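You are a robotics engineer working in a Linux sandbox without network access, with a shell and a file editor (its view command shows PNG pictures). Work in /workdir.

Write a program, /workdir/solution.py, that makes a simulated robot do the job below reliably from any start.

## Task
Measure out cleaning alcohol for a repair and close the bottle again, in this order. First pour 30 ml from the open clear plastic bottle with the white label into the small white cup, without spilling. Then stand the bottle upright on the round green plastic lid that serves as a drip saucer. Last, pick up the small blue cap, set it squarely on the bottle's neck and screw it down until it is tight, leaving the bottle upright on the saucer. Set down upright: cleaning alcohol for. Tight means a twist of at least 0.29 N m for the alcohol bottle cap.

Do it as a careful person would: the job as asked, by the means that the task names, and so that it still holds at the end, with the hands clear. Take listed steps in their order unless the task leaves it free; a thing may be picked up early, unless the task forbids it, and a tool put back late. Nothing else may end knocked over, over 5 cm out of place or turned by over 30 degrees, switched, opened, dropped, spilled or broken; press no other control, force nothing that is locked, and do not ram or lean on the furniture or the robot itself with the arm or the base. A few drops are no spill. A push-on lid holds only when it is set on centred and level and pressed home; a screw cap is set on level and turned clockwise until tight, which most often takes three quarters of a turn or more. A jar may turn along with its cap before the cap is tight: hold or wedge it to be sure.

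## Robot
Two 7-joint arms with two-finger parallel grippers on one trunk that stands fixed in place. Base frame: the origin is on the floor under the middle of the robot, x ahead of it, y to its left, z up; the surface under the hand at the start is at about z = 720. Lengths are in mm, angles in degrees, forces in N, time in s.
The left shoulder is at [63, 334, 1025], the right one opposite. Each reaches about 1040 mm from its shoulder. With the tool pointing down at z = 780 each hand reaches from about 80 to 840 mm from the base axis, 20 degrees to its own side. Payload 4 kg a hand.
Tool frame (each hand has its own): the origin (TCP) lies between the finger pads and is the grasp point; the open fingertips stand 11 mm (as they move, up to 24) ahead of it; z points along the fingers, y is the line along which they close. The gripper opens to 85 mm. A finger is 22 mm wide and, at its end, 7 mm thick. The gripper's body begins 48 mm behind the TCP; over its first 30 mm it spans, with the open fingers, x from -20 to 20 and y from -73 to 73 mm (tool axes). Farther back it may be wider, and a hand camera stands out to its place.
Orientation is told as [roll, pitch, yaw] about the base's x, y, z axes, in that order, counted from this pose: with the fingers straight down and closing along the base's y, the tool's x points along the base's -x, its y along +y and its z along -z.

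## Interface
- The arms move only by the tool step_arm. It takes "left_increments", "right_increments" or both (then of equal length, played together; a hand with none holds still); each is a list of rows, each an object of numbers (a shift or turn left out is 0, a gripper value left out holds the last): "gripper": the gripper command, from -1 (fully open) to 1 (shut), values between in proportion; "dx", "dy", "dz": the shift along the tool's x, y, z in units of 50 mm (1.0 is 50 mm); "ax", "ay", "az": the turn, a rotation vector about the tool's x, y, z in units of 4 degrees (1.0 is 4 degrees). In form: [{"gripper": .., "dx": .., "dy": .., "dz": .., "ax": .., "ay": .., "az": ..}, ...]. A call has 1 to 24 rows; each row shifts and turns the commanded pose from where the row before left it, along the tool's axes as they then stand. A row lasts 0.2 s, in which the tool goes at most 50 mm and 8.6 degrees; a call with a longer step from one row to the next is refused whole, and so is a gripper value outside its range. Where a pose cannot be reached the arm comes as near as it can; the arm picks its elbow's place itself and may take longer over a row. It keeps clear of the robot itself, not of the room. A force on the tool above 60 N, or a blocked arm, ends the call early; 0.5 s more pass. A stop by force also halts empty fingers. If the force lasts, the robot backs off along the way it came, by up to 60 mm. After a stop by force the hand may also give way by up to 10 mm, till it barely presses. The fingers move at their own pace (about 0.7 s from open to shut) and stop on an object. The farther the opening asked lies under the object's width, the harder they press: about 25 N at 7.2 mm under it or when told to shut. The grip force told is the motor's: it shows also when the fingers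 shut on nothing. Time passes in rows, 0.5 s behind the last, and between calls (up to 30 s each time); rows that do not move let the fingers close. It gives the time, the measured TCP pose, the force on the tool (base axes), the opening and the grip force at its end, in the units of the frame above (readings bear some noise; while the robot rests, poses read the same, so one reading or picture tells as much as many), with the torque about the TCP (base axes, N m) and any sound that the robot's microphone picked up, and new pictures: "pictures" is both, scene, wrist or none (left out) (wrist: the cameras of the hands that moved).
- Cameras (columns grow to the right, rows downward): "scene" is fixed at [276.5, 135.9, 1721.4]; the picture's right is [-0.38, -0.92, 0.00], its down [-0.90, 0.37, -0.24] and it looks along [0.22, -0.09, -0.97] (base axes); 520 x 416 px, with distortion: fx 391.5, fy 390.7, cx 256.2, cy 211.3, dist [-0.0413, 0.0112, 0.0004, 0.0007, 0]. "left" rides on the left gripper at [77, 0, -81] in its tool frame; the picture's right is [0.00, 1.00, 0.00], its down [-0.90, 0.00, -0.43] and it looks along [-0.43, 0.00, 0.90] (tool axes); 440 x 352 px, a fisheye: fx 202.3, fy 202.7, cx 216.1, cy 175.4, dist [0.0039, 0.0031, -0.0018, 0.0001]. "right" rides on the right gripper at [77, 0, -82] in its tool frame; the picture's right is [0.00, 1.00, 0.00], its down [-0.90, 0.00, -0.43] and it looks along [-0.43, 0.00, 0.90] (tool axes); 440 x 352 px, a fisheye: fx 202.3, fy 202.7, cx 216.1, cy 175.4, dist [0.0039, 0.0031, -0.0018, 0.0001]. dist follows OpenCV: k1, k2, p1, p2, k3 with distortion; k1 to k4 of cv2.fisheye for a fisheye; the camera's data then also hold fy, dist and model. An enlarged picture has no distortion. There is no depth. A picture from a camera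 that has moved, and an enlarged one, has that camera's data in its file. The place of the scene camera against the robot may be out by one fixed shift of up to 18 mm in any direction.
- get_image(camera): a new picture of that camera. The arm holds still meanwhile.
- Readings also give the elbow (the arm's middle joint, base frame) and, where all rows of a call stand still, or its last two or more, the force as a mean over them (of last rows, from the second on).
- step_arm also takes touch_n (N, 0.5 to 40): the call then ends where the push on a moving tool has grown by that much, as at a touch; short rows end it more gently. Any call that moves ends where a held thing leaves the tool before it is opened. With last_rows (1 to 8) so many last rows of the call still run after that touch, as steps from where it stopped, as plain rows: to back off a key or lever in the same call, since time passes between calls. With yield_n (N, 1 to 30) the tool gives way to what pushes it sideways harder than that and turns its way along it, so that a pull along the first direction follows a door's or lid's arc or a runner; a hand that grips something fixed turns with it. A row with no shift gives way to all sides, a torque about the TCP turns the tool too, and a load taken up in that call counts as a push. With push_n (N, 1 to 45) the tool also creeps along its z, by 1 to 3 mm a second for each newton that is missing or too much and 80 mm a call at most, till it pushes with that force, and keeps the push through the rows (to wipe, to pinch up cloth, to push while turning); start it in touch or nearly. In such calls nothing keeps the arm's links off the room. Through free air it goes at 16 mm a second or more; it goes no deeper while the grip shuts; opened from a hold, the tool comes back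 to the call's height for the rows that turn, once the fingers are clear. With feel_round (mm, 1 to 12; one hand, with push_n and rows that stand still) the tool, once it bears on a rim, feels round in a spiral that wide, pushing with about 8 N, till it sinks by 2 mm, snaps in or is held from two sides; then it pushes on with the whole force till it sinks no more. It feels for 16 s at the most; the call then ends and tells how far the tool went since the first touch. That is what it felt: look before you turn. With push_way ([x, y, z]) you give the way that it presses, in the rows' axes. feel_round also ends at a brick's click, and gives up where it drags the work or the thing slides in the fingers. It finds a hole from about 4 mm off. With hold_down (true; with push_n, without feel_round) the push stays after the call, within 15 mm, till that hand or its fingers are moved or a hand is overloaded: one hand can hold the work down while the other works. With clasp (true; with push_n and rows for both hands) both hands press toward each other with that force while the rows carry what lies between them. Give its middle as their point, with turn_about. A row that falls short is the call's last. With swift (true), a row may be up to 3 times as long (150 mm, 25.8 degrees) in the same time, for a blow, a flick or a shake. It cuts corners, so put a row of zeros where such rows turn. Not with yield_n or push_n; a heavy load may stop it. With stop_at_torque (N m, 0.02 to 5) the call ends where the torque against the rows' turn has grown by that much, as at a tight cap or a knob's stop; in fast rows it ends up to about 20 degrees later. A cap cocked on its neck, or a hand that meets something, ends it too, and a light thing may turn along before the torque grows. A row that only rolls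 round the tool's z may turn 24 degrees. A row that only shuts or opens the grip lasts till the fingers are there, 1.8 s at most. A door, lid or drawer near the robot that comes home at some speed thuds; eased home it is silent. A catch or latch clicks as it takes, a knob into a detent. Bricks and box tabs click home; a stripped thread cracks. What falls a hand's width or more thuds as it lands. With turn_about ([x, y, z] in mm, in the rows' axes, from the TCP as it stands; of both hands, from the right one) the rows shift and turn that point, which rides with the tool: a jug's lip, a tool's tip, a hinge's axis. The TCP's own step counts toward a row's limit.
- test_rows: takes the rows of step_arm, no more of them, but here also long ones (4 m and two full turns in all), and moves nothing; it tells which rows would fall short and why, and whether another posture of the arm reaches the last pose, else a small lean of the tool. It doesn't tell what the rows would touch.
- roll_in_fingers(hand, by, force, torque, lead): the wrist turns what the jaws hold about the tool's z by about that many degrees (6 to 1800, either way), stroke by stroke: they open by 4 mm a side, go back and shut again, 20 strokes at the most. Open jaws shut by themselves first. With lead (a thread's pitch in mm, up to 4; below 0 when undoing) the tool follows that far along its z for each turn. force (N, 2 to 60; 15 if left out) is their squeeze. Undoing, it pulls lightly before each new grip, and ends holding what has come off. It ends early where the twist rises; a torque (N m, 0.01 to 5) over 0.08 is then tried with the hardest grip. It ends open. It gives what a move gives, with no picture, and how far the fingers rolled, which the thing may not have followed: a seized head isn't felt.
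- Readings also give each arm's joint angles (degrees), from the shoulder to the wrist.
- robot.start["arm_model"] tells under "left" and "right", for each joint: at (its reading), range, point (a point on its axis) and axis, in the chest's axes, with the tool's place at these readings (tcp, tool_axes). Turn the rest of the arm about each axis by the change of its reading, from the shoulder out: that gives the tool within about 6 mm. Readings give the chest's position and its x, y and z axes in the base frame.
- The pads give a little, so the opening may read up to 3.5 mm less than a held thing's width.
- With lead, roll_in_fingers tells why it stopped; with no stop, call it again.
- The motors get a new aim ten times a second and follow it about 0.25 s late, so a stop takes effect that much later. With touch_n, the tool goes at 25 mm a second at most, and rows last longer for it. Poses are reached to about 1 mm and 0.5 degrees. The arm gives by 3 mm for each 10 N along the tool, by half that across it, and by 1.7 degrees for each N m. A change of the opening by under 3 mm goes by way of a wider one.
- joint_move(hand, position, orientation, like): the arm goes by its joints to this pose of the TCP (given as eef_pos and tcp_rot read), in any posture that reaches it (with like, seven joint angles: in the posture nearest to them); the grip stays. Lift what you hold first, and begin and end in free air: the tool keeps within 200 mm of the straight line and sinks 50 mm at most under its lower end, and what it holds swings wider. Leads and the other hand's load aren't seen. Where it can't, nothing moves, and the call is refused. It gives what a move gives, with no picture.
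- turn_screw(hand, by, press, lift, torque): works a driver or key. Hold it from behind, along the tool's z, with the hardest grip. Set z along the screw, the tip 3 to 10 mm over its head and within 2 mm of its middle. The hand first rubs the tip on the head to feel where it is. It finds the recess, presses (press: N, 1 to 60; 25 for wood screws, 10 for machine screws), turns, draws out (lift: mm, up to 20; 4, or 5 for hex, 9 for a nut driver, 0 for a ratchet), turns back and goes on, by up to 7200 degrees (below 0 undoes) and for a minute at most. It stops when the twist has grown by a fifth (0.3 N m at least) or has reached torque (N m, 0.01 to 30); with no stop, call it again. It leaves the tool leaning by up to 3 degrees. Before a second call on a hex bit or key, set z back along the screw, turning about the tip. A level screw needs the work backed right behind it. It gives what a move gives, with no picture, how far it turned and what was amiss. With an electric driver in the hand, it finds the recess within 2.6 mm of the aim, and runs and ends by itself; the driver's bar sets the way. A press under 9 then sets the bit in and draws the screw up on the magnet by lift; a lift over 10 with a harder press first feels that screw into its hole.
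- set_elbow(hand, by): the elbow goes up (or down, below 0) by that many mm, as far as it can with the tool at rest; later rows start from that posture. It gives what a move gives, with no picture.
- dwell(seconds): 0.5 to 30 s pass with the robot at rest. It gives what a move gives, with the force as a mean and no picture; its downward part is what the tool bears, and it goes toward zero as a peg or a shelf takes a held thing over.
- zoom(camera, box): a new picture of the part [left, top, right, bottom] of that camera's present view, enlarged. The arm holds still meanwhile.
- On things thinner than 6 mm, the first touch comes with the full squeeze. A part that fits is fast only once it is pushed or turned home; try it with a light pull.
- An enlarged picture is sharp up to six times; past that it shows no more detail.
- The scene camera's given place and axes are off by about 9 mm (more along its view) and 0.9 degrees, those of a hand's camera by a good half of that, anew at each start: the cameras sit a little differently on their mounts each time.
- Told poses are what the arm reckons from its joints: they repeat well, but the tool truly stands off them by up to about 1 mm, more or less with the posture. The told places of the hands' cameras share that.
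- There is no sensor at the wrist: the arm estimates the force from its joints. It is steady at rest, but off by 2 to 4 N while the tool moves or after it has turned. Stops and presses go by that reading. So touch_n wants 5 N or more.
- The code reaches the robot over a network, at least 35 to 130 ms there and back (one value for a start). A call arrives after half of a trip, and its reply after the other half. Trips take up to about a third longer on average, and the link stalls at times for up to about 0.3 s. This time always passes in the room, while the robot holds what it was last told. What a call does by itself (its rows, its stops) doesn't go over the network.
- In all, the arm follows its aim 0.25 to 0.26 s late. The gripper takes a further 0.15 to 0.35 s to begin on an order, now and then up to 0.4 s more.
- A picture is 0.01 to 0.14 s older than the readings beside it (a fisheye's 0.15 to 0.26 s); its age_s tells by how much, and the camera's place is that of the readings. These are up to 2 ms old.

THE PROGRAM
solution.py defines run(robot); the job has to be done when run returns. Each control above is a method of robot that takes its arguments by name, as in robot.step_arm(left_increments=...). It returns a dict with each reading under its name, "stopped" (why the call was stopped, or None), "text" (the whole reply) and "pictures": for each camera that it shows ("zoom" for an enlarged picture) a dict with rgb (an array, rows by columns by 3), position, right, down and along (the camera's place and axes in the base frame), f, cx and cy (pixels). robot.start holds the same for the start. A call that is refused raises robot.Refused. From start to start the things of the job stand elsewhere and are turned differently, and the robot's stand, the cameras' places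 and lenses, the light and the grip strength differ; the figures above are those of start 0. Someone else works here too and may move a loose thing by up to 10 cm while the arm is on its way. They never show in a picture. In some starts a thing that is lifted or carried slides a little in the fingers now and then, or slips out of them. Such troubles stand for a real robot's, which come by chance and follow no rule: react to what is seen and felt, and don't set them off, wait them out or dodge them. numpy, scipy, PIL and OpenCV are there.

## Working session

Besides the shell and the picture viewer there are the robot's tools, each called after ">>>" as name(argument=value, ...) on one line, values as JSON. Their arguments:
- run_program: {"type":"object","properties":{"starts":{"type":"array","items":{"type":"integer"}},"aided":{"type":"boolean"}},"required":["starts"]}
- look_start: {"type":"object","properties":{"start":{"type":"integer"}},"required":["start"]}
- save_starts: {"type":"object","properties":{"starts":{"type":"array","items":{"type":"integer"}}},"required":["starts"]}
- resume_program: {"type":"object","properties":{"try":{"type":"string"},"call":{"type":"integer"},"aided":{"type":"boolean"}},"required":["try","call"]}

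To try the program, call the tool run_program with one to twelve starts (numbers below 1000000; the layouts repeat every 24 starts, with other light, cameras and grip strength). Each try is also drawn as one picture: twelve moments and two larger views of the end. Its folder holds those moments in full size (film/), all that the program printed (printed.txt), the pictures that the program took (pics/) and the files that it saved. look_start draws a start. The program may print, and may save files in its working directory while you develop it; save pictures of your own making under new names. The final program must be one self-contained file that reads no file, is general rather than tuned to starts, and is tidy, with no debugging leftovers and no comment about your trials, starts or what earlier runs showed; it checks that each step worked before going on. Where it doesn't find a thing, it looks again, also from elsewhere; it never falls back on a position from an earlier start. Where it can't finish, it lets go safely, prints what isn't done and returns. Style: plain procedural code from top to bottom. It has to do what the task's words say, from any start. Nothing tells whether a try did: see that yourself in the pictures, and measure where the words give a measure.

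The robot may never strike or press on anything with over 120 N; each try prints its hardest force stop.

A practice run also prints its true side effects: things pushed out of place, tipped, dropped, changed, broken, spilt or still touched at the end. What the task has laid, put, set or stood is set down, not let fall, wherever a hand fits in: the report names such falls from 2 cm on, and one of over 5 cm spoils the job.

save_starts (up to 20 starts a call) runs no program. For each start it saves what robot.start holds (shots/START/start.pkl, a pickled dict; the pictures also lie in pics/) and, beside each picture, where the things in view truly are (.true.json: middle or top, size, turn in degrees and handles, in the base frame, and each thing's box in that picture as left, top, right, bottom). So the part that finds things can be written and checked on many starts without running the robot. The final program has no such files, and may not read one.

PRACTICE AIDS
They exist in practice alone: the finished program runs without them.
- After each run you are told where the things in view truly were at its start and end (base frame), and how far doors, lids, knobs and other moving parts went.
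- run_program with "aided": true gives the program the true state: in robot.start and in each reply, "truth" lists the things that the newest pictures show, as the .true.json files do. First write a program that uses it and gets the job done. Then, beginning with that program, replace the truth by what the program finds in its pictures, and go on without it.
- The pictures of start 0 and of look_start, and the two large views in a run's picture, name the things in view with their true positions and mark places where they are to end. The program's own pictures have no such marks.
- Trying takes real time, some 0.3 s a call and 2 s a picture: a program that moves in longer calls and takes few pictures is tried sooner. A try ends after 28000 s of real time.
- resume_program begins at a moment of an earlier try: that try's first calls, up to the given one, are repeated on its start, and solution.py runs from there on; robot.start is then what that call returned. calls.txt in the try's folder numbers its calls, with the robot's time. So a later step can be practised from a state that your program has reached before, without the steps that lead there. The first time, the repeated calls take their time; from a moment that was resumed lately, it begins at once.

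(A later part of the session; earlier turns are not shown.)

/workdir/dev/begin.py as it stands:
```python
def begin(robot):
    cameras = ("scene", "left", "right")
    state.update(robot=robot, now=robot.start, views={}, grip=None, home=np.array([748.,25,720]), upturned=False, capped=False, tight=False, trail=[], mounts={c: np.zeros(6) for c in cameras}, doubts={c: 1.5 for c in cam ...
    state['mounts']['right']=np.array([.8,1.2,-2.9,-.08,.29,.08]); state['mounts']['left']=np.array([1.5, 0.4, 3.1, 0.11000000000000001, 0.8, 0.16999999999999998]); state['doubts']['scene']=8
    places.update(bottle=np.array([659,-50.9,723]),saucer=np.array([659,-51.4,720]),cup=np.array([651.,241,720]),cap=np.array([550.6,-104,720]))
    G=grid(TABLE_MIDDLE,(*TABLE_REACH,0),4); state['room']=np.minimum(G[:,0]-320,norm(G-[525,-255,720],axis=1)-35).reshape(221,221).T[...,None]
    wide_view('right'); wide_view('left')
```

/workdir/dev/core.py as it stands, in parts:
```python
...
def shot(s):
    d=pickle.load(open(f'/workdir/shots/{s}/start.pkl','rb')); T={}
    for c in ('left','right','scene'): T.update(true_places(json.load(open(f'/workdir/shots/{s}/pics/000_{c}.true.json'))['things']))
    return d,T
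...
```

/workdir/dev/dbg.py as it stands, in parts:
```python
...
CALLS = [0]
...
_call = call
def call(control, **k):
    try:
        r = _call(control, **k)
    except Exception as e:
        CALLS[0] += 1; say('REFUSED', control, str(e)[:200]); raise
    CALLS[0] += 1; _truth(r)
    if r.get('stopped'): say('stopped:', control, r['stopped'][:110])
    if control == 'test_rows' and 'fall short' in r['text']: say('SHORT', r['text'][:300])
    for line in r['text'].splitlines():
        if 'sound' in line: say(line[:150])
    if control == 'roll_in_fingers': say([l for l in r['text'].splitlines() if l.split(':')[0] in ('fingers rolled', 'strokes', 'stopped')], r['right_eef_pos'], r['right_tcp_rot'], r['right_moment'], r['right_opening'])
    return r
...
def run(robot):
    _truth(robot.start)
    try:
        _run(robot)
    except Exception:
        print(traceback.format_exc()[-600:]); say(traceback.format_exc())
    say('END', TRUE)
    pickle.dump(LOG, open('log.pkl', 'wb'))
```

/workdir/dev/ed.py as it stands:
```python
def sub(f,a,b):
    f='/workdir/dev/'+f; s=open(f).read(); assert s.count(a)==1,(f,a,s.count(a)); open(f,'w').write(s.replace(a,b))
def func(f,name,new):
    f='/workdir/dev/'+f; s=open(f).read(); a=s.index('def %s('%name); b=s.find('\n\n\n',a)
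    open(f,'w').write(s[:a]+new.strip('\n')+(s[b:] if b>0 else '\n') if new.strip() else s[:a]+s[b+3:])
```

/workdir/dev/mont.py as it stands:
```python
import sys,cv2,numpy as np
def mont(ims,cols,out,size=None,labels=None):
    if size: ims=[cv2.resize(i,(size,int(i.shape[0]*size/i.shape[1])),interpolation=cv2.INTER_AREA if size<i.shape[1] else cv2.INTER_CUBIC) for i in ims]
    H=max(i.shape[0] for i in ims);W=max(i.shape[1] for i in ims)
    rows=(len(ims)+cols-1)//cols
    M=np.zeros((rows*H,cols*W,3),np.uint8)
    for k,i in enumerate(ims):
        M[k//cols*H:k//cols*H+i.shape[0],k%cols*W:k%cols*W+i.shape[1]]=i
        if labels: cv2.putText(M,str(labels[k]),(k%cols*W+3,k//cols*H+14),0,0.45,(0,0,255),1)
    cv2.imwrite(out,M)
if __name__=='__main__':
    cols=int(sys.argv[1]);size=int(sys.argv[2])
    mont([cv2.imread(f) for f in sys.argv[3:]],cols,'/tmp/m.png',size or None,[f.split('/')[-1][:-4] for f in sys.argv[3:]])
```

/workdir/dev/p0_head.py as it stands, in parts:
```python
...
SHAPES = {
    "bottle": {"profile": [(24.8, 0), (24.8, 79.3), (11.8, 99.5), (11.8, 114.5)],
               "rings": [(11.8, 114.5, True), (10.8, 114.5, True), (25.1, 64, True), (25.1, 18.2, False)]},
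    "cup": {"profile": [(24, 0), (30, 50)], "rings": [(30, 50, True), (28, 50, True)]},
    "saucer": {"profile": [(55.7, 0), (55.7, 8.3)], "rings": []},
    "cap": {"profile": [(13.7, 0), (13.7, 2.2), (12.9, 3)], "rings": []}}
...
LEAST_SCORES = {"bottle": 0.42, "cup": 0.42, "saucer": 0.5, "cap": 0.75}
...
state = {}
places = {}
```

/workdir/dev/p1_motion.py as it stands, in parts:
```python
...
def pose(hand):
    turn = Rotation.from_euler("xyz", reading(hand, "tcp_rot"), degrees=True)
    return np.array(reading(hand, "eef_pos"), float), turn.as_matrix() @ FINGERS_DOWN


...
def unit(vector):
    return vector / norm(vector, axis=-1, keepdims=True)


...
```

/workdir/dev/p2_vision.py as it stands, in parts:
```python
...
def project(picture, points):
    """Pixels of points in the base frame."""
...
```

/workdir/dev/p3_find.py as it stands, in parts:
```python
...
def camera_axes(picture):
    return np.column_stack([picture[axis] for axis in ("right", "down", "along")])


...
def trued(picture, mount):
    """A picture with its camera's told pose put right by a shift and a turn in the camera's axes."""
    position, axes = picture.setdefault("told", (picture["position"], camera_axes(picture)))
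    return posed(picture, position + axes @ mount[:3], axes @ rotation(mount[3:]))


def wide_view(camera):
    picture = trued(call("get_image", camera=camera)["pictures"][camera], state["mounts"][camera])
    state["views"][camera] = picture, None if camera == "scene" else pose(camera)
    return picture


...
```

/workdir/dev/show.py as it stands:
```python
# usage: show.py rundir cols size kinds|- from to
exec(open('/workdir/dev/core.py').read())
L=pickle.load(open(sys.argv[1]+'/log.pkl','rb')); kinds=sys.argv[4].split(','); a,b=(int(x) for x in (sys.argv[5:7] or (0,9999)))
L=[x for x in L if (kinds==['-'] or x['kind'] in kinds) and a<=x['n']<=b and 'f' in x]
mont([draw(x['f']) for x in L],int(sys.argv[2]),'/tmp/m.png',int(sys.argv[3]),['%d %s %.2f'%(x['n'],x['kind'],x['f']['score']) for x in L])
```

```bash
cd /workdir; cut -c1-170 runs/026_start1/log.txt | sed -n '/>> close_bottle/,/>> return_saucer/p' | grep -v "fit bottle\|fit cup\|fit saucer" | head -190
```

```text
[253 273s] >> close_bottle
[253 273s] >> ready_cap
[253 273s] >> come_near left bottle 3
[282 297s] >> pick_up_cap
[282 297s] >> come_near right cap 2
[286 302s]   fit cap 0.99 [ 654.2 -147.4  721.8] d=204 from guess [1.5 1.7] ERR [3.2 2.6 1.8]
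[286 302s]   fit ucap 0.60 [ 653.3 -147.6  719. ] d=207 from guess [0.6 1.5]
[288 303s]   fit cap 0.99 [ 653.8 -148.8  720.5] d=205 from guess [-0.3 -1.4] ERR [2.8 1.2 0.5]
[288 303s]   fit ucap 0.60 [ 653.2 -149.   718.3] d=208 from guess [-1.  -1.6]
[290 305s]   fit cap 0.99 [ 653.8 -148.8  720.3] d=205 from guess [-0. -0.] ERR [2.8 1.2 0.3]
[290 305s]   fit ucap 0.60 [ 653.2 -149.   718.3] d=208 from guess [-0.6 -0.2]
[293 307s]   fit cap 0.98 [ 654.2 -148.3  719.9] d=137 from guess [0.4 0.5] ERR [ 3.2  1.7 -0.1]
[293 307s]   fit ucap 0.48 [ 652.9 -149.   716.9] d=140 from guess [-0.9 -0.2]
[295 308s]   fit cap 0.99 [ 653.8 -148.3  719.7] d=138 from guess [-0.4 -0. ] ERR [ 2.8  1.7 -0.3]
[295 308s]   fit ucap 0.49 [ 652.3 -149.1  716.7] d=141 from guess [-1.9 -0.8]
[300 316s] stopped: step_arm stopped in row 16 (right hand): the force on the tool changed by as much as was asked; the commanded pose now 
[300 316s] touch [-0.3 -0.4 -0.2]
[301 319s] pinched [1.6 0.2 0.5] 27.6 11.0
[305 326s] stopped: step_arm stopped in row 22 (right hand): the held thing left the tool; the commanded pose is now the measured one
[305 326s] >> clear_hands
[318 348s] >> find_again saucer bottle cup cap
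[324 354s]   fit cap 0.02 [ 644.8 -151.5  720.8] d=527 from guess [-9.  -3.2] ERR [  61.8 -200.5   -0.2]
[324 354s]   fit ucap 0.02 [ 641.6 -145.6  716.3] d=526 from guess [-12.3   2.7]
[324 354s] >> search left cap [680.  60. 720.]
[326 354s]   fit cap 0.53 [581.9  45.6 724.6] d=418 from guess [1.9 1.6] ERR [-1.1 -3.4  3.6]
[326 354s]   fit ucap 0.41 [582.8  48.7 721.2] d=421 from guess [2.8 4.7]
[329 366s]   fit cap 0.02 [ 645.3 -151.7  719.9] d=512 from guess [-8.6 -3.4] ERR [  62.3 -200.7   -1.1]
[329 366s]   fit ucap 0.02 [ 642.3 -141.8  716.6] d=506 from guess [-11.6   6.5]
[329 366s] >> search left cap [680.  60. 720.]
[333 376s]   fit cap 0.01 [ 640.9 -144.4  719.2] d=430 from guess [-13.    3.9] ERR [  57.9 -193.4   -1.8]
[333 376s]   fit ucap 0.02 [ 666.5 -147.3  716.3] d=430 from guess [12.7  0.9]
[333 376s] >> search left cap [680.  60. 720.]
[335 376s]   fit cap 0.89 [578.8  47.8 722.9] d=362 from guess [-1.2 -0.2] ERR [-4.2 -1.2  1.9]
[335 376s]   fit ucap 0.70 [581.   48.1 716. ] d=367 from guess [1.  0.1]
[336 380s] >> close_bottle
[336 380s] >> ready_cap
[336 380s] >> relay_cap
[336 380s] >> come_near left cap 2
[340 391s]   fit cap 0.91 [581.7  48.2 725.3] d=200 from guess [2.9 0.5] ERR [-1.3 -0.8  4.3]
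[340 391s]   fit ucap 0.85 [580.8  47.  719.7] d=205 from guess [ 2.  -0.8]
[342 392s]   fit cap 0.91 [581.7  48.7 724.9] d=201 from guess [-0.   0.4] ERR [-1.3 -0.3  3.9]
[342 392s]   fit ucap 0.83 [580.8  47.4 719.8] d=205 from guess [-0.9 -0.9]
[345 395s]   fit cap 0.98 [581.   48.5 728.2] d=133 from guess [-0.7 -0.2] ERR [-2.  -0.5  7.2]
[345 395s]   fit ucap 0.98 [581.   48.5 716.7] d=144 from guess [-0.7 -0.2]
[347 396s]   fit cap 0.98 [581.2  49.  728. ] d=133 from guess [0.2 0.5] ERR [-1.8  0.   7. ]
[347 396s]   fit ucap 0.98 [581.2  49.  716.6] d=144 from guess [0.2 0.5]
[352 402s] stopped: step_arm stopped in row 11 (left hand): the force on the tool changed by as much as was asked; the commanded pose now l
[352 402s] touch [-0.  -1.1  3.3]
[353 406s] pinched [ 1.4 -0.8  2.1] 26.8 8.2
[357 409s] stopped: step_arm stopped in row 7 (left hand): the held thing left the tool; the commanded pose is now the measured one
[357 409s] >> clear_hands
[362 421s] >> find_again saucer bottle cup cap
[366 426s] >> search left cup [680.  60. 720.]
[369 426s]   fit cap 0.23 [583.4  51.9 720.3] d=420 from guess [2.2 2.9] ERR [-23.6  19.9   0.3]
[369 426s]   fit ucap 0.27 [574.6  57.1 727.1] d=410 from guess [-6.6  8.1]
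[369 426s] >> search left cap [680.  60. 720.]
[371 426s]   fit cap 0.95 [608.1  30.1 715.7] d=438 from guess [ 0.1 -1.9] ERR [ 1.1 -1.9 -4.3]
[371 426s]   fit ucap 0.62 [603.9  33.7 714.4] d=436 from guess [-4.1  1.7]
[372 433s] >> close_bottle
[372 433s] >> ready_cap
[372 433s] >> relay_cap
[372 433s] >> come_near left cap 2
[376 443s]   fit cap 0.99 [606.   32.1 722.2] d=200 from guess [-2.1  2. ] ERR [-1.   0.1  2.2]
[376 443s]   fit ucap 0.94 [605.9  32.1 710.7] d=212 from guess [-2.1  1.9]
[378 445s]   fit cap 0.99 [605.9  31.9 722.4] d=201 from guess [-0.  -0.1] ERR [-1.1 -0.1  2.4]
[378 445s]   fit ucap 0.95 [605.9  31.9 710.9] d=212 from guess [-0.  -0.2]
[381 447s]   fit cap 0.98 [606.4  32.3 723. ] d=134 from guess [0.5 0.3] ERR [-0.6  0.3  3. ]
[381 447s]   fit ucap 0.85 [606.5  32.2 714.5] d=143 from guess [0.6 0.3]
[383 448s]   fit cap 0.99 [606.   32.6 722.2] d=135 from guess [-0.4  0.3] ERR [-1.   0.6  2.2]
[383 448s]   fit ucap 0.89 [606.3  32.6 713.6] d=144 from guess [-0.1  0.3]
[388 455s] stopped: step_arm stopped in row 11 (left hand): the force on the tool changed by as much as was asked; the commanded pose now l
[388 455s] touch [ 0.9 -1.3  5.2]
[389 458s] pinched [ 0.3 -1.6  1.7] 25.6 4.8
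[391 460s] stopped: step_arm stopped in row 4 (left hand): the held thing left the tool; the commanded pose is now the measured one
[391 460s] >> clear_hands
[396 472s] >> find_again saucer bottle cup cap
[400 477s] >> search left cup [680.  60. 720.]
[403 477s]   fit cap 0.98 [608.   33.4 715.9] d=437 from guess [2.  0.8] ERR [ 1.  -2.6 -4.1]
[403 477s]   fit ucap 0.65 [603.8  36.7 714.6] d=436 from guess [-2.2  4.1]
[404 483s] >> close_bottle
[404 483s] >> ready_cap
[404 483s] >> relay_cap
[404 483s] >> come_near left cap 2
[408 493s]   fit cap 0.99 [605.8  34.9 723. ] d=200 from guess [-2.3  1.6] ERR [-1.2 -1.1  3. ]
[408 493s]   fit ucap 0.94 [605.7  34.9 711.6] d=211 from guess [-2.3  1.5]
[410 495s]   fit cap 0.99 [606.   35.3 722.4] d=200 from guess [0.2 0.4] ERR [-1.  -0.7  2.4]
[410 495s]   fit ucap 0.95 [606.   35.3 711.1] d=211 from guess [0.2 0.4]
[413 497s]   fit cap 0.99 [605.7  36.1 721.5] d=136 from guess [-0.3  0.8] ERR [-1.3  0.1  1.5]
[413 497s]   fit ucap 0.57 [605.9  36.  716.4] d=141 from guess [-0.2  0.7]
[415 499s]   fit cap 0.99 [605.8  35.8 722.2] d=136 from guess [ 0.1 -0.3] ERR [-1.2 -0.2  2.2]
[415 499s]   fit ucap 0.82 [606.3  36.2 713.7] d=144 from guess [0.5 0.1]
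[420 505s] stopped: step_arm stopped in row 11 (left hand): the force on the tool changed by as much as was asked; the commanded pose now l
[420 505s] touch [-0.1 -1.1  5.1]
[421 508s] pinched [ 0.2 -1.   2.2] 25.2 5.0
[425 512s] stopped: step_arm stopped in row 10 (left hand): the held thing left the tool; the commanded pose is now the measured one
[425 512s] >> clear_hands
[430 523s] >> find_again saucer bottle cup cap
[434 528s] >> search left cup [680.  60. 720.]
[437 528s]   fit cap 0.15 [615.9  46.5 717.3] d=435 from guess [10.  10.7] ERR [-21.1  54.5  -2.7]
[437 528s]   fit ucap 0.12 [614.4  47.  719.9] d=432 from guess [ 8.6 11.2]
[437 528s] >> search left cap [680.  60. 720.]
[439 528s]   fit cap 0.99 [637.8 -10.7 716.6] d=461 from guess [ 1.8 -2.7] ERR [ 0.8 -2.7 -3.4]
[439 528s]   fit ucap 0.60 [638.2 -11.1 715.8] d=462 from guess [ 2.2 -3.1]
[440 535s] >> close_bottle
[440 535s] >> ready_cap
[440 535s] >> come_near left bottle 3
[460 559s] >> pick_up_cap
[460 559s] >> come_near right cap 2
[464 564s]   fit cap 0.99 [640.1  -6.5 720.2] d=204 from guess [2.3 4.2] ERR [3.1 1.5 0.2]
[464 564s]   fit ucap 0.60 [639.6  -6.7 718.7] d=206 from guess [1.9 4. ]
[466 566s]   fit cap 0.99 [639.8  -7.1 720.4] d=204 from guess [-0.2 -0.6] ERR [2.8 0.9 0.4]
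[466 566s]   fit ucap 0.59 [643.   -6.5 716.1] d=207 from guess [2.9 0.1]
[469 568s]   fit cap 0.99 [640.3  -7.1 721.6] d=137 from guess [0.4 0. ] ERR [3.3 0.9 1.6]
[469 568s]   fit ucap 0.46 [638.3  -7.6 718.3] d=140 from guess [-1.5 -0.5]
[471 569s]   fit cap 0.99 [639.7  -6.9 720. ] d=138 from guess [-0.6  0.2] ERR [ 2.7  1.1 -0. ]
[471 569s]   fit ucap 0.47 [639.5  -7.  719.6] d=139 from guess [-0.8  0.1]
[476 576s] stopped: step_arm stopped in row 15 (right hand): the force on the tool changed by as much as was asked; the commanded pose now 
[476 576s] touch [-0.3  0.7 -0.2]
[477 580s] pinched [1.4 0.7 0.4] 27.6 10.5
[481 585s] >> seat_cap
[483 586s]      lean [ 0.2 -0.8] dz 0.9 [array([579., 108., 883.]), (-69.0, 1)]
[483 586s]   fit lcap 0.87 [581.9 110.  872.9] d=136 from guess [-0.8 -0.4]
[484 586s]      lean [-0.  0.] dz 1.8 [array([582., 105., 723.]), (167.0, 0)]
[484 586s]   fit neck 0.60 [584.8 107.2 814.3] d=186 from guess [3.7 0.5]
[485 586s]      lean [0. 0.] dz 1.0 [array([582., 105., 723.]), (167.0, 0)]
[485 586s]   fit neck 0.62 [580.7 107.7 813.5] d=80 from guess [-0.5  1. ]
[489 590s]      lean [ 0.2 -1. ] dz 1.0 [array([582., 105., 854.]), (-69.0, 1)]
[489 590s]   fit lcap 0.98 [581.5 107.7 843.9] d=70 from guess [-4.2  0.1]
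[489 590s] aside 0.6486832655474557 along -0.6056082752448081 lean 1.0084884906271243
[493 592s]      lean [ 0.  -0.5] dz 1.0 [array([582., 105., 854.]), (-69.0, 1)]
[493 592s]   fit lcap 0.99 [580.9 107.5 843.6] d=70 from guess [-4.3  0.2]
[493 592s] aside 0.1012354046012998 along -0.4280928292790494 lean 0.5187681653741653
[495 597s] stopped: step_arm stopped in row 19 (right hand): the force on the tool changed by as much as was asked; the commanded pose now 
[495 597s] standing 5.964266475616114 141.20000000000005
[499 602s] >> tighten_cap
[501 603s]      lean [ 0.2 -0.1] dz 2.3 [array([582., 106., 841.]), (-69.0, 0)]
[501 603s]   fit lcap 0.91 [580.9 107.4 830.5] d=73 from guess [-0.3  0.7]
[509 637s] stopped: roll_in_fingers the twist at the wrist rose to the torque asked for
[509 637s] ['fingers rolled: 241.0', 'strokes: 4', 'stopped: the twist at the wrist rose to the torque asked for'] [582.0, 105.7, 855.9] [-0.5, -0.5, 173.7] [0.06, -0.22,
[514 642s]      lean [0.1 0.3] dz -0.5 [array([582., 106., 838.]), (20.0, 0)]
[514 642s]   fit lcap 0.94 [580.9 107.3 827.7] d=75 from guess [-0.3  0.6]
[514 642s] tight [ -0.3   0.7 118.5] 0.3032970561065386
[514 642s] >> clear_hands
[527 665s] >> return_saucer
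```

View /workdir/runs/026_start1/film.png

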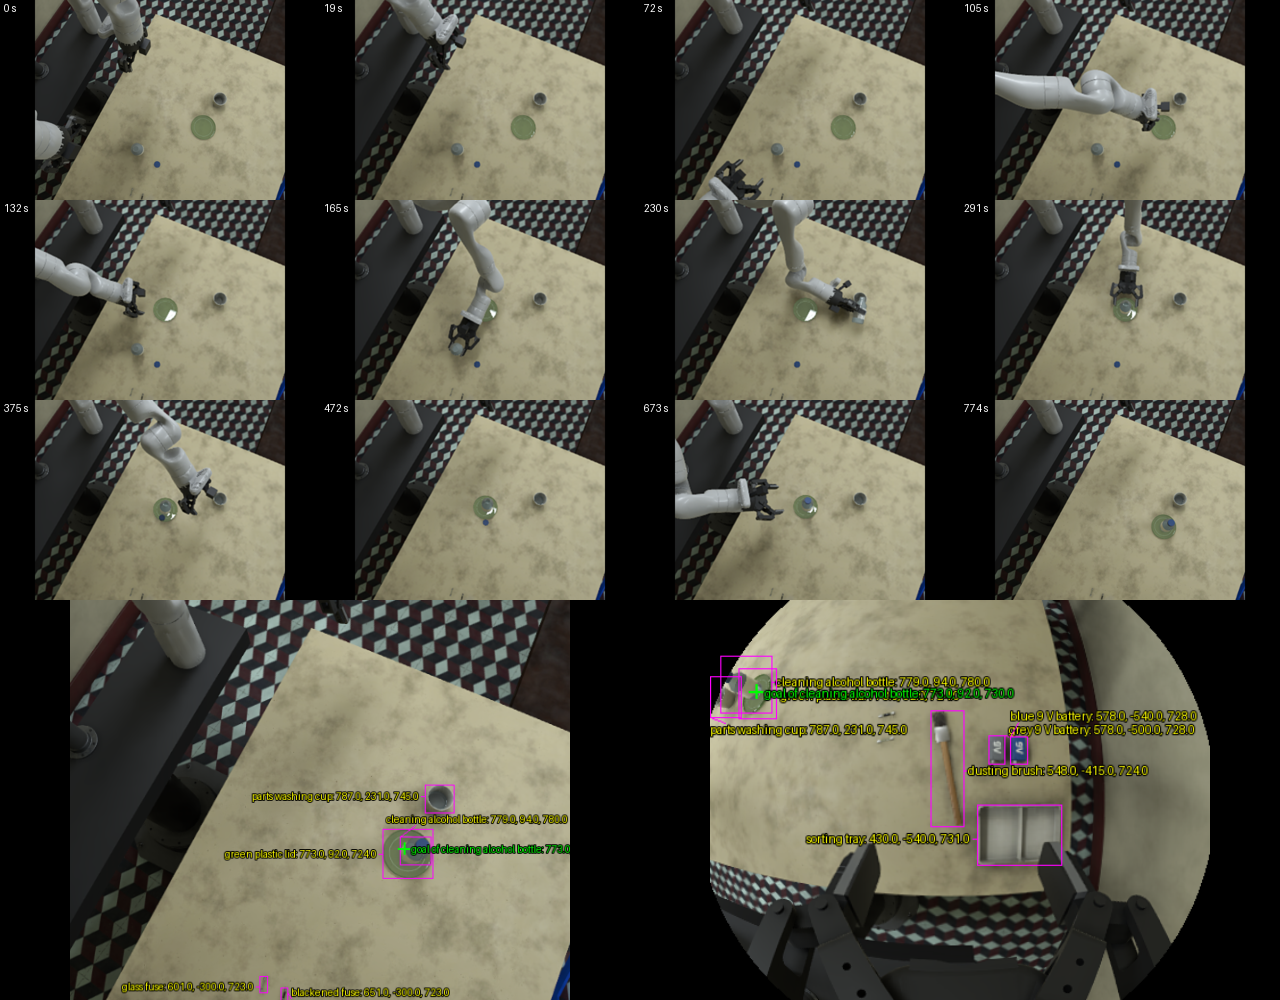

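```bash
cd /workdir; grep MOUNT runs/026_start1/log.txt; python3 dev/show.py runs/026_start1 4 400 cap 335 416
cat > dev/resume.py <<'E'
# usage: resume.py rundir call  -> writes dev/begin.py with the program's state at that call
import sys,pickle,base64,zlib
S=pickle.load(open(sys.argv[1]+'/states.pkl','rb')); n=int(sys.argv[2])
st,pl=S['at'][n]; st=dict(st,room=S['room'])
b=base64.b85encode(zlib.compress(pickle.dumps((st,pl)))).decode()
open('/workdir/dev/begin.py','w').write('''

def begin(robot):
    import pickle, zlib, base64
    st, pl = pickle.loads(zlib.decompress(base64.b85decode(%r)))
    state.update(st, robot=robot, now=robot.start, views={}); places.update(pl)
    for c in ("left", "right", "scene"): wide_view(c)
'''%b)
print({k:v for k,v in st.items() if k not in('room','trail')},pl)
E
python3 - <<'E'
exec(open('/workdir/dev/ed.py').read())
sub('dbg.py','''def call(control, **k):
''','''STATES = {}
def call(control, **k):
    import copy
    STATES[CALLS[0]] = copy.deepcopy(({a: b for a, b in state.items() if a not in ('robot', 'now', 'views', 'room')}, places))
''')
sub('dbg.py','''    pickle.dump(LOG,''','''    pickle.dump({'at': STATES, 'room': np.float32(np.round(state.get('room', 0)))}, open('states.pkl', 'wb'))
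    pickle.dump(LOG,''')
E
```

```text
[35 57s] MOUNT left [-4.1 -0.5 11.7] [-5.3 -5.  -3.5] 0.1s
[64 99s] MOUNT right [-1.6 -0.9  2.5] [-0.1  1.9  2.3] 0.1s
```

View /tmp/m.png

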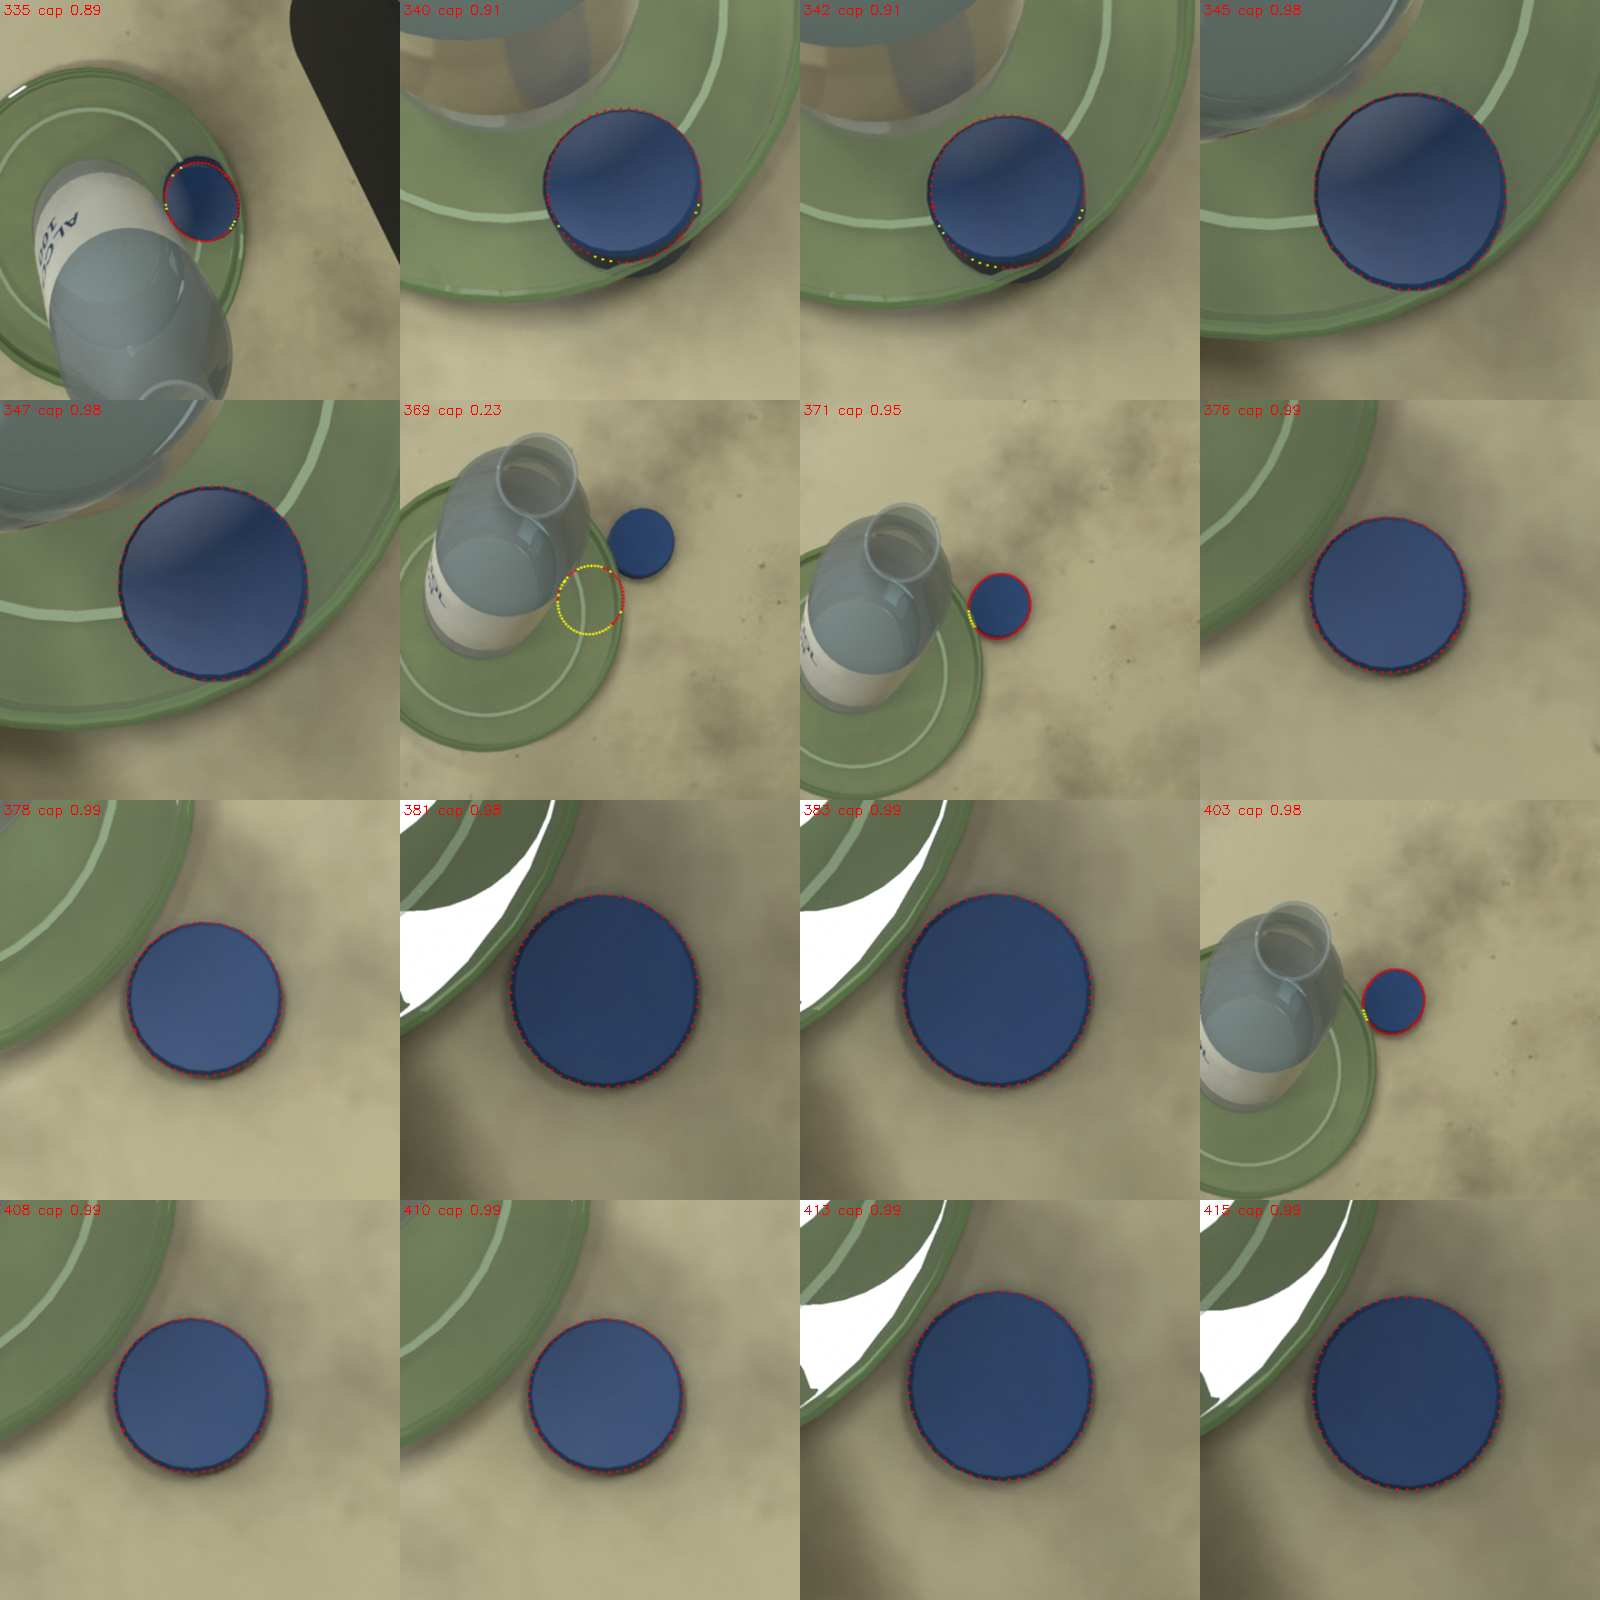

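```bash
cd /workdir; cat > /tmp/cal.py <<'E'
exec(open('/workdir/dev/core.py').read())
for run_ in sys.argv[1:]:
    L=pickle.load(open(run_+'/log.pkl','rb'))
    print(run_,[l.strip() for l in open(run_+'/log.txt') if 'MOUNT' in l])
    nm=[int(l[1:].split()[0]) for l in open(run_+'/log.txt') if 'MOUNT' in l][-1]
    for hand in('left','right'):
        obs=[x for x in L if x['kind'] in SHAPES and x['f']['score']>LEAST_SCORES[x['kind']] and norm(x['f']['picture']['position']-x['now'][hand+'_eef_pos'])<140 and norm(x['f']['place']-x['truth'][x['kind']])<20]
        def res(v,raw=False):
            out=[]
            for x in obs:
                f=x['f'];middle,told=f['edges'][0].mean(0),f['picture'];cam=trued(told,v)
                ray=camera_axes(cam)@camera_axes(told).T@(f['place']+middle-told['position'])
                gap=cam['position']+ray-middle-x['truth'][x['kind']]
                out.append((gap,ray) if raw else gap-.8*unit(ray)*(gap@unit(ray)))
            return out if raw else np.concatenate(out)
        v=least_squares(res,np.zeros(6),loss='soft_l1').x
        print(hand,'true mount',v[:3],v[3:]*10)
        for x,(g,r) in zip(obs,res(v,True)):
            if x['n']<=nm: print('   ',x['n'],x['kind'],'d=%d'%norm(r),'lat',g-unit(r)*(g@unit(r)),'depth %.1f'%(g@unit(r)))
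E
python3 /tmp/cal.py runs/026_start0 runs/026_start1
```

```text
runs/026_start0 ['[31 56s] MOUNT left [0.8 0.2 3.3] [1.4 8.6 2.2] 0.1s', '[63 97s] MOUNT right [ 0.4  0.9 -3.3] [-1.7  4.   0.7] 0.1s']
left true mount [2.25 0.79 2.92] [0.41 5.77 1.19]
    6 bottle d=332 lat [-0.28 -0.95 -0.07] depth -1.4
    7 cup d=414 lat [ 0.05 -0.43 -0.08] depth -0.5
    8 saucer d=502 lat [ 0.18 -0.32  0.22] depth 1.1
    9 cap d=489 lat [ 0.56 -0.33  0.33] depth 9.5
    12 bottle d=288 lat [ 0.56 -0.46 -0.2 ] depth -2.6
    13 cup d=318 lat [0.67 1.05 0.35] depth -5.3
    14 saucer d=446 lat [1.69 0.82 0.68] depth -1.6
    15 cap d=479 lat [ 2.2   0.23 -0.02] depth 8.9
    20 cup d=327 lat [-0.67 -0.72 -0.16] depth -1.2
    21 saucer d=344 lat [ 0.17 -0.63  0.18] depth -0.2
    26 bottle d=310 lat [-0.83 -1.38 -0.04] depth -0.8
    27 cup d=339 lat [ 0.02 -1.33 -0.65] depth -0.2
    28 saucer d=389 lat [-0.19 -1.24  0.15] depth 2.2
right true mount [ 0.66  0.72 -3.31] [-0.75  3.23  1.84]
    34 bottle d=482 lat [-0.08 -0.25 -0.24] depth 3.4
    35 cup d=561 lat [ 0.74 -0.6  -0.26] depth -3.9
    36 saucer d=520 lat [ 0.46 -0.96 -0.09] depth -0.7
    37 cap d=417 lat [-0.1  -0.78 -0.11] depth 1.9
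    40 bottle d=514 lat [-4.01 -0.61  0.91] depth 4.7
    41 cup d=565 lat [-0.68  0.21  0.03] depth -3.3
    42 saucer d=479 lat [-0.98  0.21 -0.49] depth 1.5
    43 cap d=365 lat [-1.06  0.31  0.02] depth 1.3
    49 cup d=470 lat [-0.07 -0.1  -0.1 ] depth -1.8
    50 saucer d=367 lat [-0.62 -0.17 -0.13] depth -0.5
    51 cap d=380 lat [-0.68 -0.15  0.32] depth 1.9
    61 saucer d=404 lat [-0.18 -0.91 -0.44] depth -2.0
    62 cap d=331 lat [-1.25 -0.81  0.01] depth -2.2
runs/026_start1 ['[35 57s] MOUNT left [-4.1 -0.5 11.7] [-5.3 -5.  -3.5] 0.1s', '[64 99s] MOUNT right [-1.6 -0.9  2.5] [-0.1  1.9  2.3] 0.1s']
left true mount [-2.75  0.14 13.97] [-2.11 -8.02 -3.31]
    6 bottle d=432 lat [-1.24  0.48 -0.75] depth 3.7
    7 cup d=480 lat [-0.16  0.47 -0.04] depth -0.9
    8 saucer d=496 lat [-0.13  0.03 -0.11] depth -0.3
    9 cap d=539 lat [-0.66  0.74 -0.9 ] depth 12.8
    12 bottle d=433 lat [-0.48 -0.98  1.3 ] depth 3.1
    13 cup d=388 lat [-0.54 -1.05 -0.51] depth 0.9
    14 saucer d=428 lat [-0.66 -1.3   0.04] depth 0.6
    15 cap d=523 lat [-0.51 -1.01  0.95] depth 13.7
    22 cup d=315 lat [-0.3  -0.16 -0.13] depth 1.2
    23 saucer d=325 lat [-0.04  0.15 -0.02] depth 0.2
    24 cap d=434 lat [ 0.2   1.23 -1.05] depth 7.2
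    31 cup d=392 lat [-0.95  0.77 -0.45] depth -1.3
    32 saucer d=408 lat [-3.25  0.76 -2.34] depth 19.5
right true mount [-0.85  1.37  3.58] [1.8  1.3  3.07]
    38 bottle d=334 lat [0.72 0.44 0.21] depth -1.0
    41 saucer d=553 lat [0.85 0.57 1.01] depth 1.1
    42 cap d=444 lat [0.91 0.45 0.43] depth 4.9
    45 bottle d=281 lat [ 1.   -1.01 -0.25] depth 0.7
    46 cup d=602 lat [ 1.26 -0.9  -0.24] depth 0.0
    47 saucer d=523 lat [ 1.11 -0.81  0.08] depth 3.7
    48 cap d=372 lat [ 1.25 -0.45  0.39] depth 4.5
    55 cup d=459 lat [ 0.36 -0.08 -0.  ] depth 0.1
    56 saucer d=393 lat [0.43 0.15 0.16] depth 1.6
    57 cap d=344 lat [ 1.05  0.57 -0.26] depth 2.1
    60 bottle d=249 lat [ 0.21  1.53 -0.18] depth -0.9
    61 cup d=495 lat [-1.31  1.11  0.16] depth 1.0
    62 saucer d=434 lat [-0.68  1.3   0.26] depth 0.6
    63 cap d=350 lat [-0.05  1.48 -0.26] depth 2.5
```

```bash
cd /workdir; ls runs/026_start0/pics | head -20; cat > /tmp/fin.py <<'E'
exec(open('/workdir/dev/core.py').read())
d,T=shot(0); ims=[]
for hand,m in (('left',[2.25,.79,2.92,.041,.577,.119]),('right',[.66,.72,-3.31,-.075,.323,.184])):
    state['now']=d; p=trued(d['pictures'][hand],np.array(m)); pos,ax=pose(hand)
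    S=6; x0,y0=110,120
    im=cv2.resize(p['rgb'][y0:y0+130,x0:x0+220,::-1],None,fx=S,fy=S,interpolation=cv2.INTER_CUBIC)
    im=(255*(im/255.)**.6).astype(np.uint8)
    pts=[(x,y,z) for y in(-42.5,42.5) for x in(-11,11) for z in np.arange(-26,11.1,1)]+[(x,y,11) for y in(-42.5,42.5) for x in range(-11,12)]+[(11,y,z) for y in(-49.5,49.5) for z in np.arange(-26,11.1,1)]
    for u in project(p,pos+np.array(pts)@ax.T): cv2.circle(im,tuple(((u-[x0,y0]+.5)*S).astype(int)),1,(0,0,255),-1)
    ims.append(im)
cv2.imwrite('/tmp/m.png',np.vstack(ims))
E
python3 /tmp/fin.py
```

```text
000_left.json
000_left.png
000_right.json
000_right.png
000_scene.json
000_scene.png
001_scene.json
001_scene.png
007_left.json
007_left.png
008_zoom.json
008_zoom.png
009_zoom.json
009_zoom.png
010_zoom.json
010_zoom.png
012_zoom.json
012_zoom.png
015_left.json
015_left.png
```

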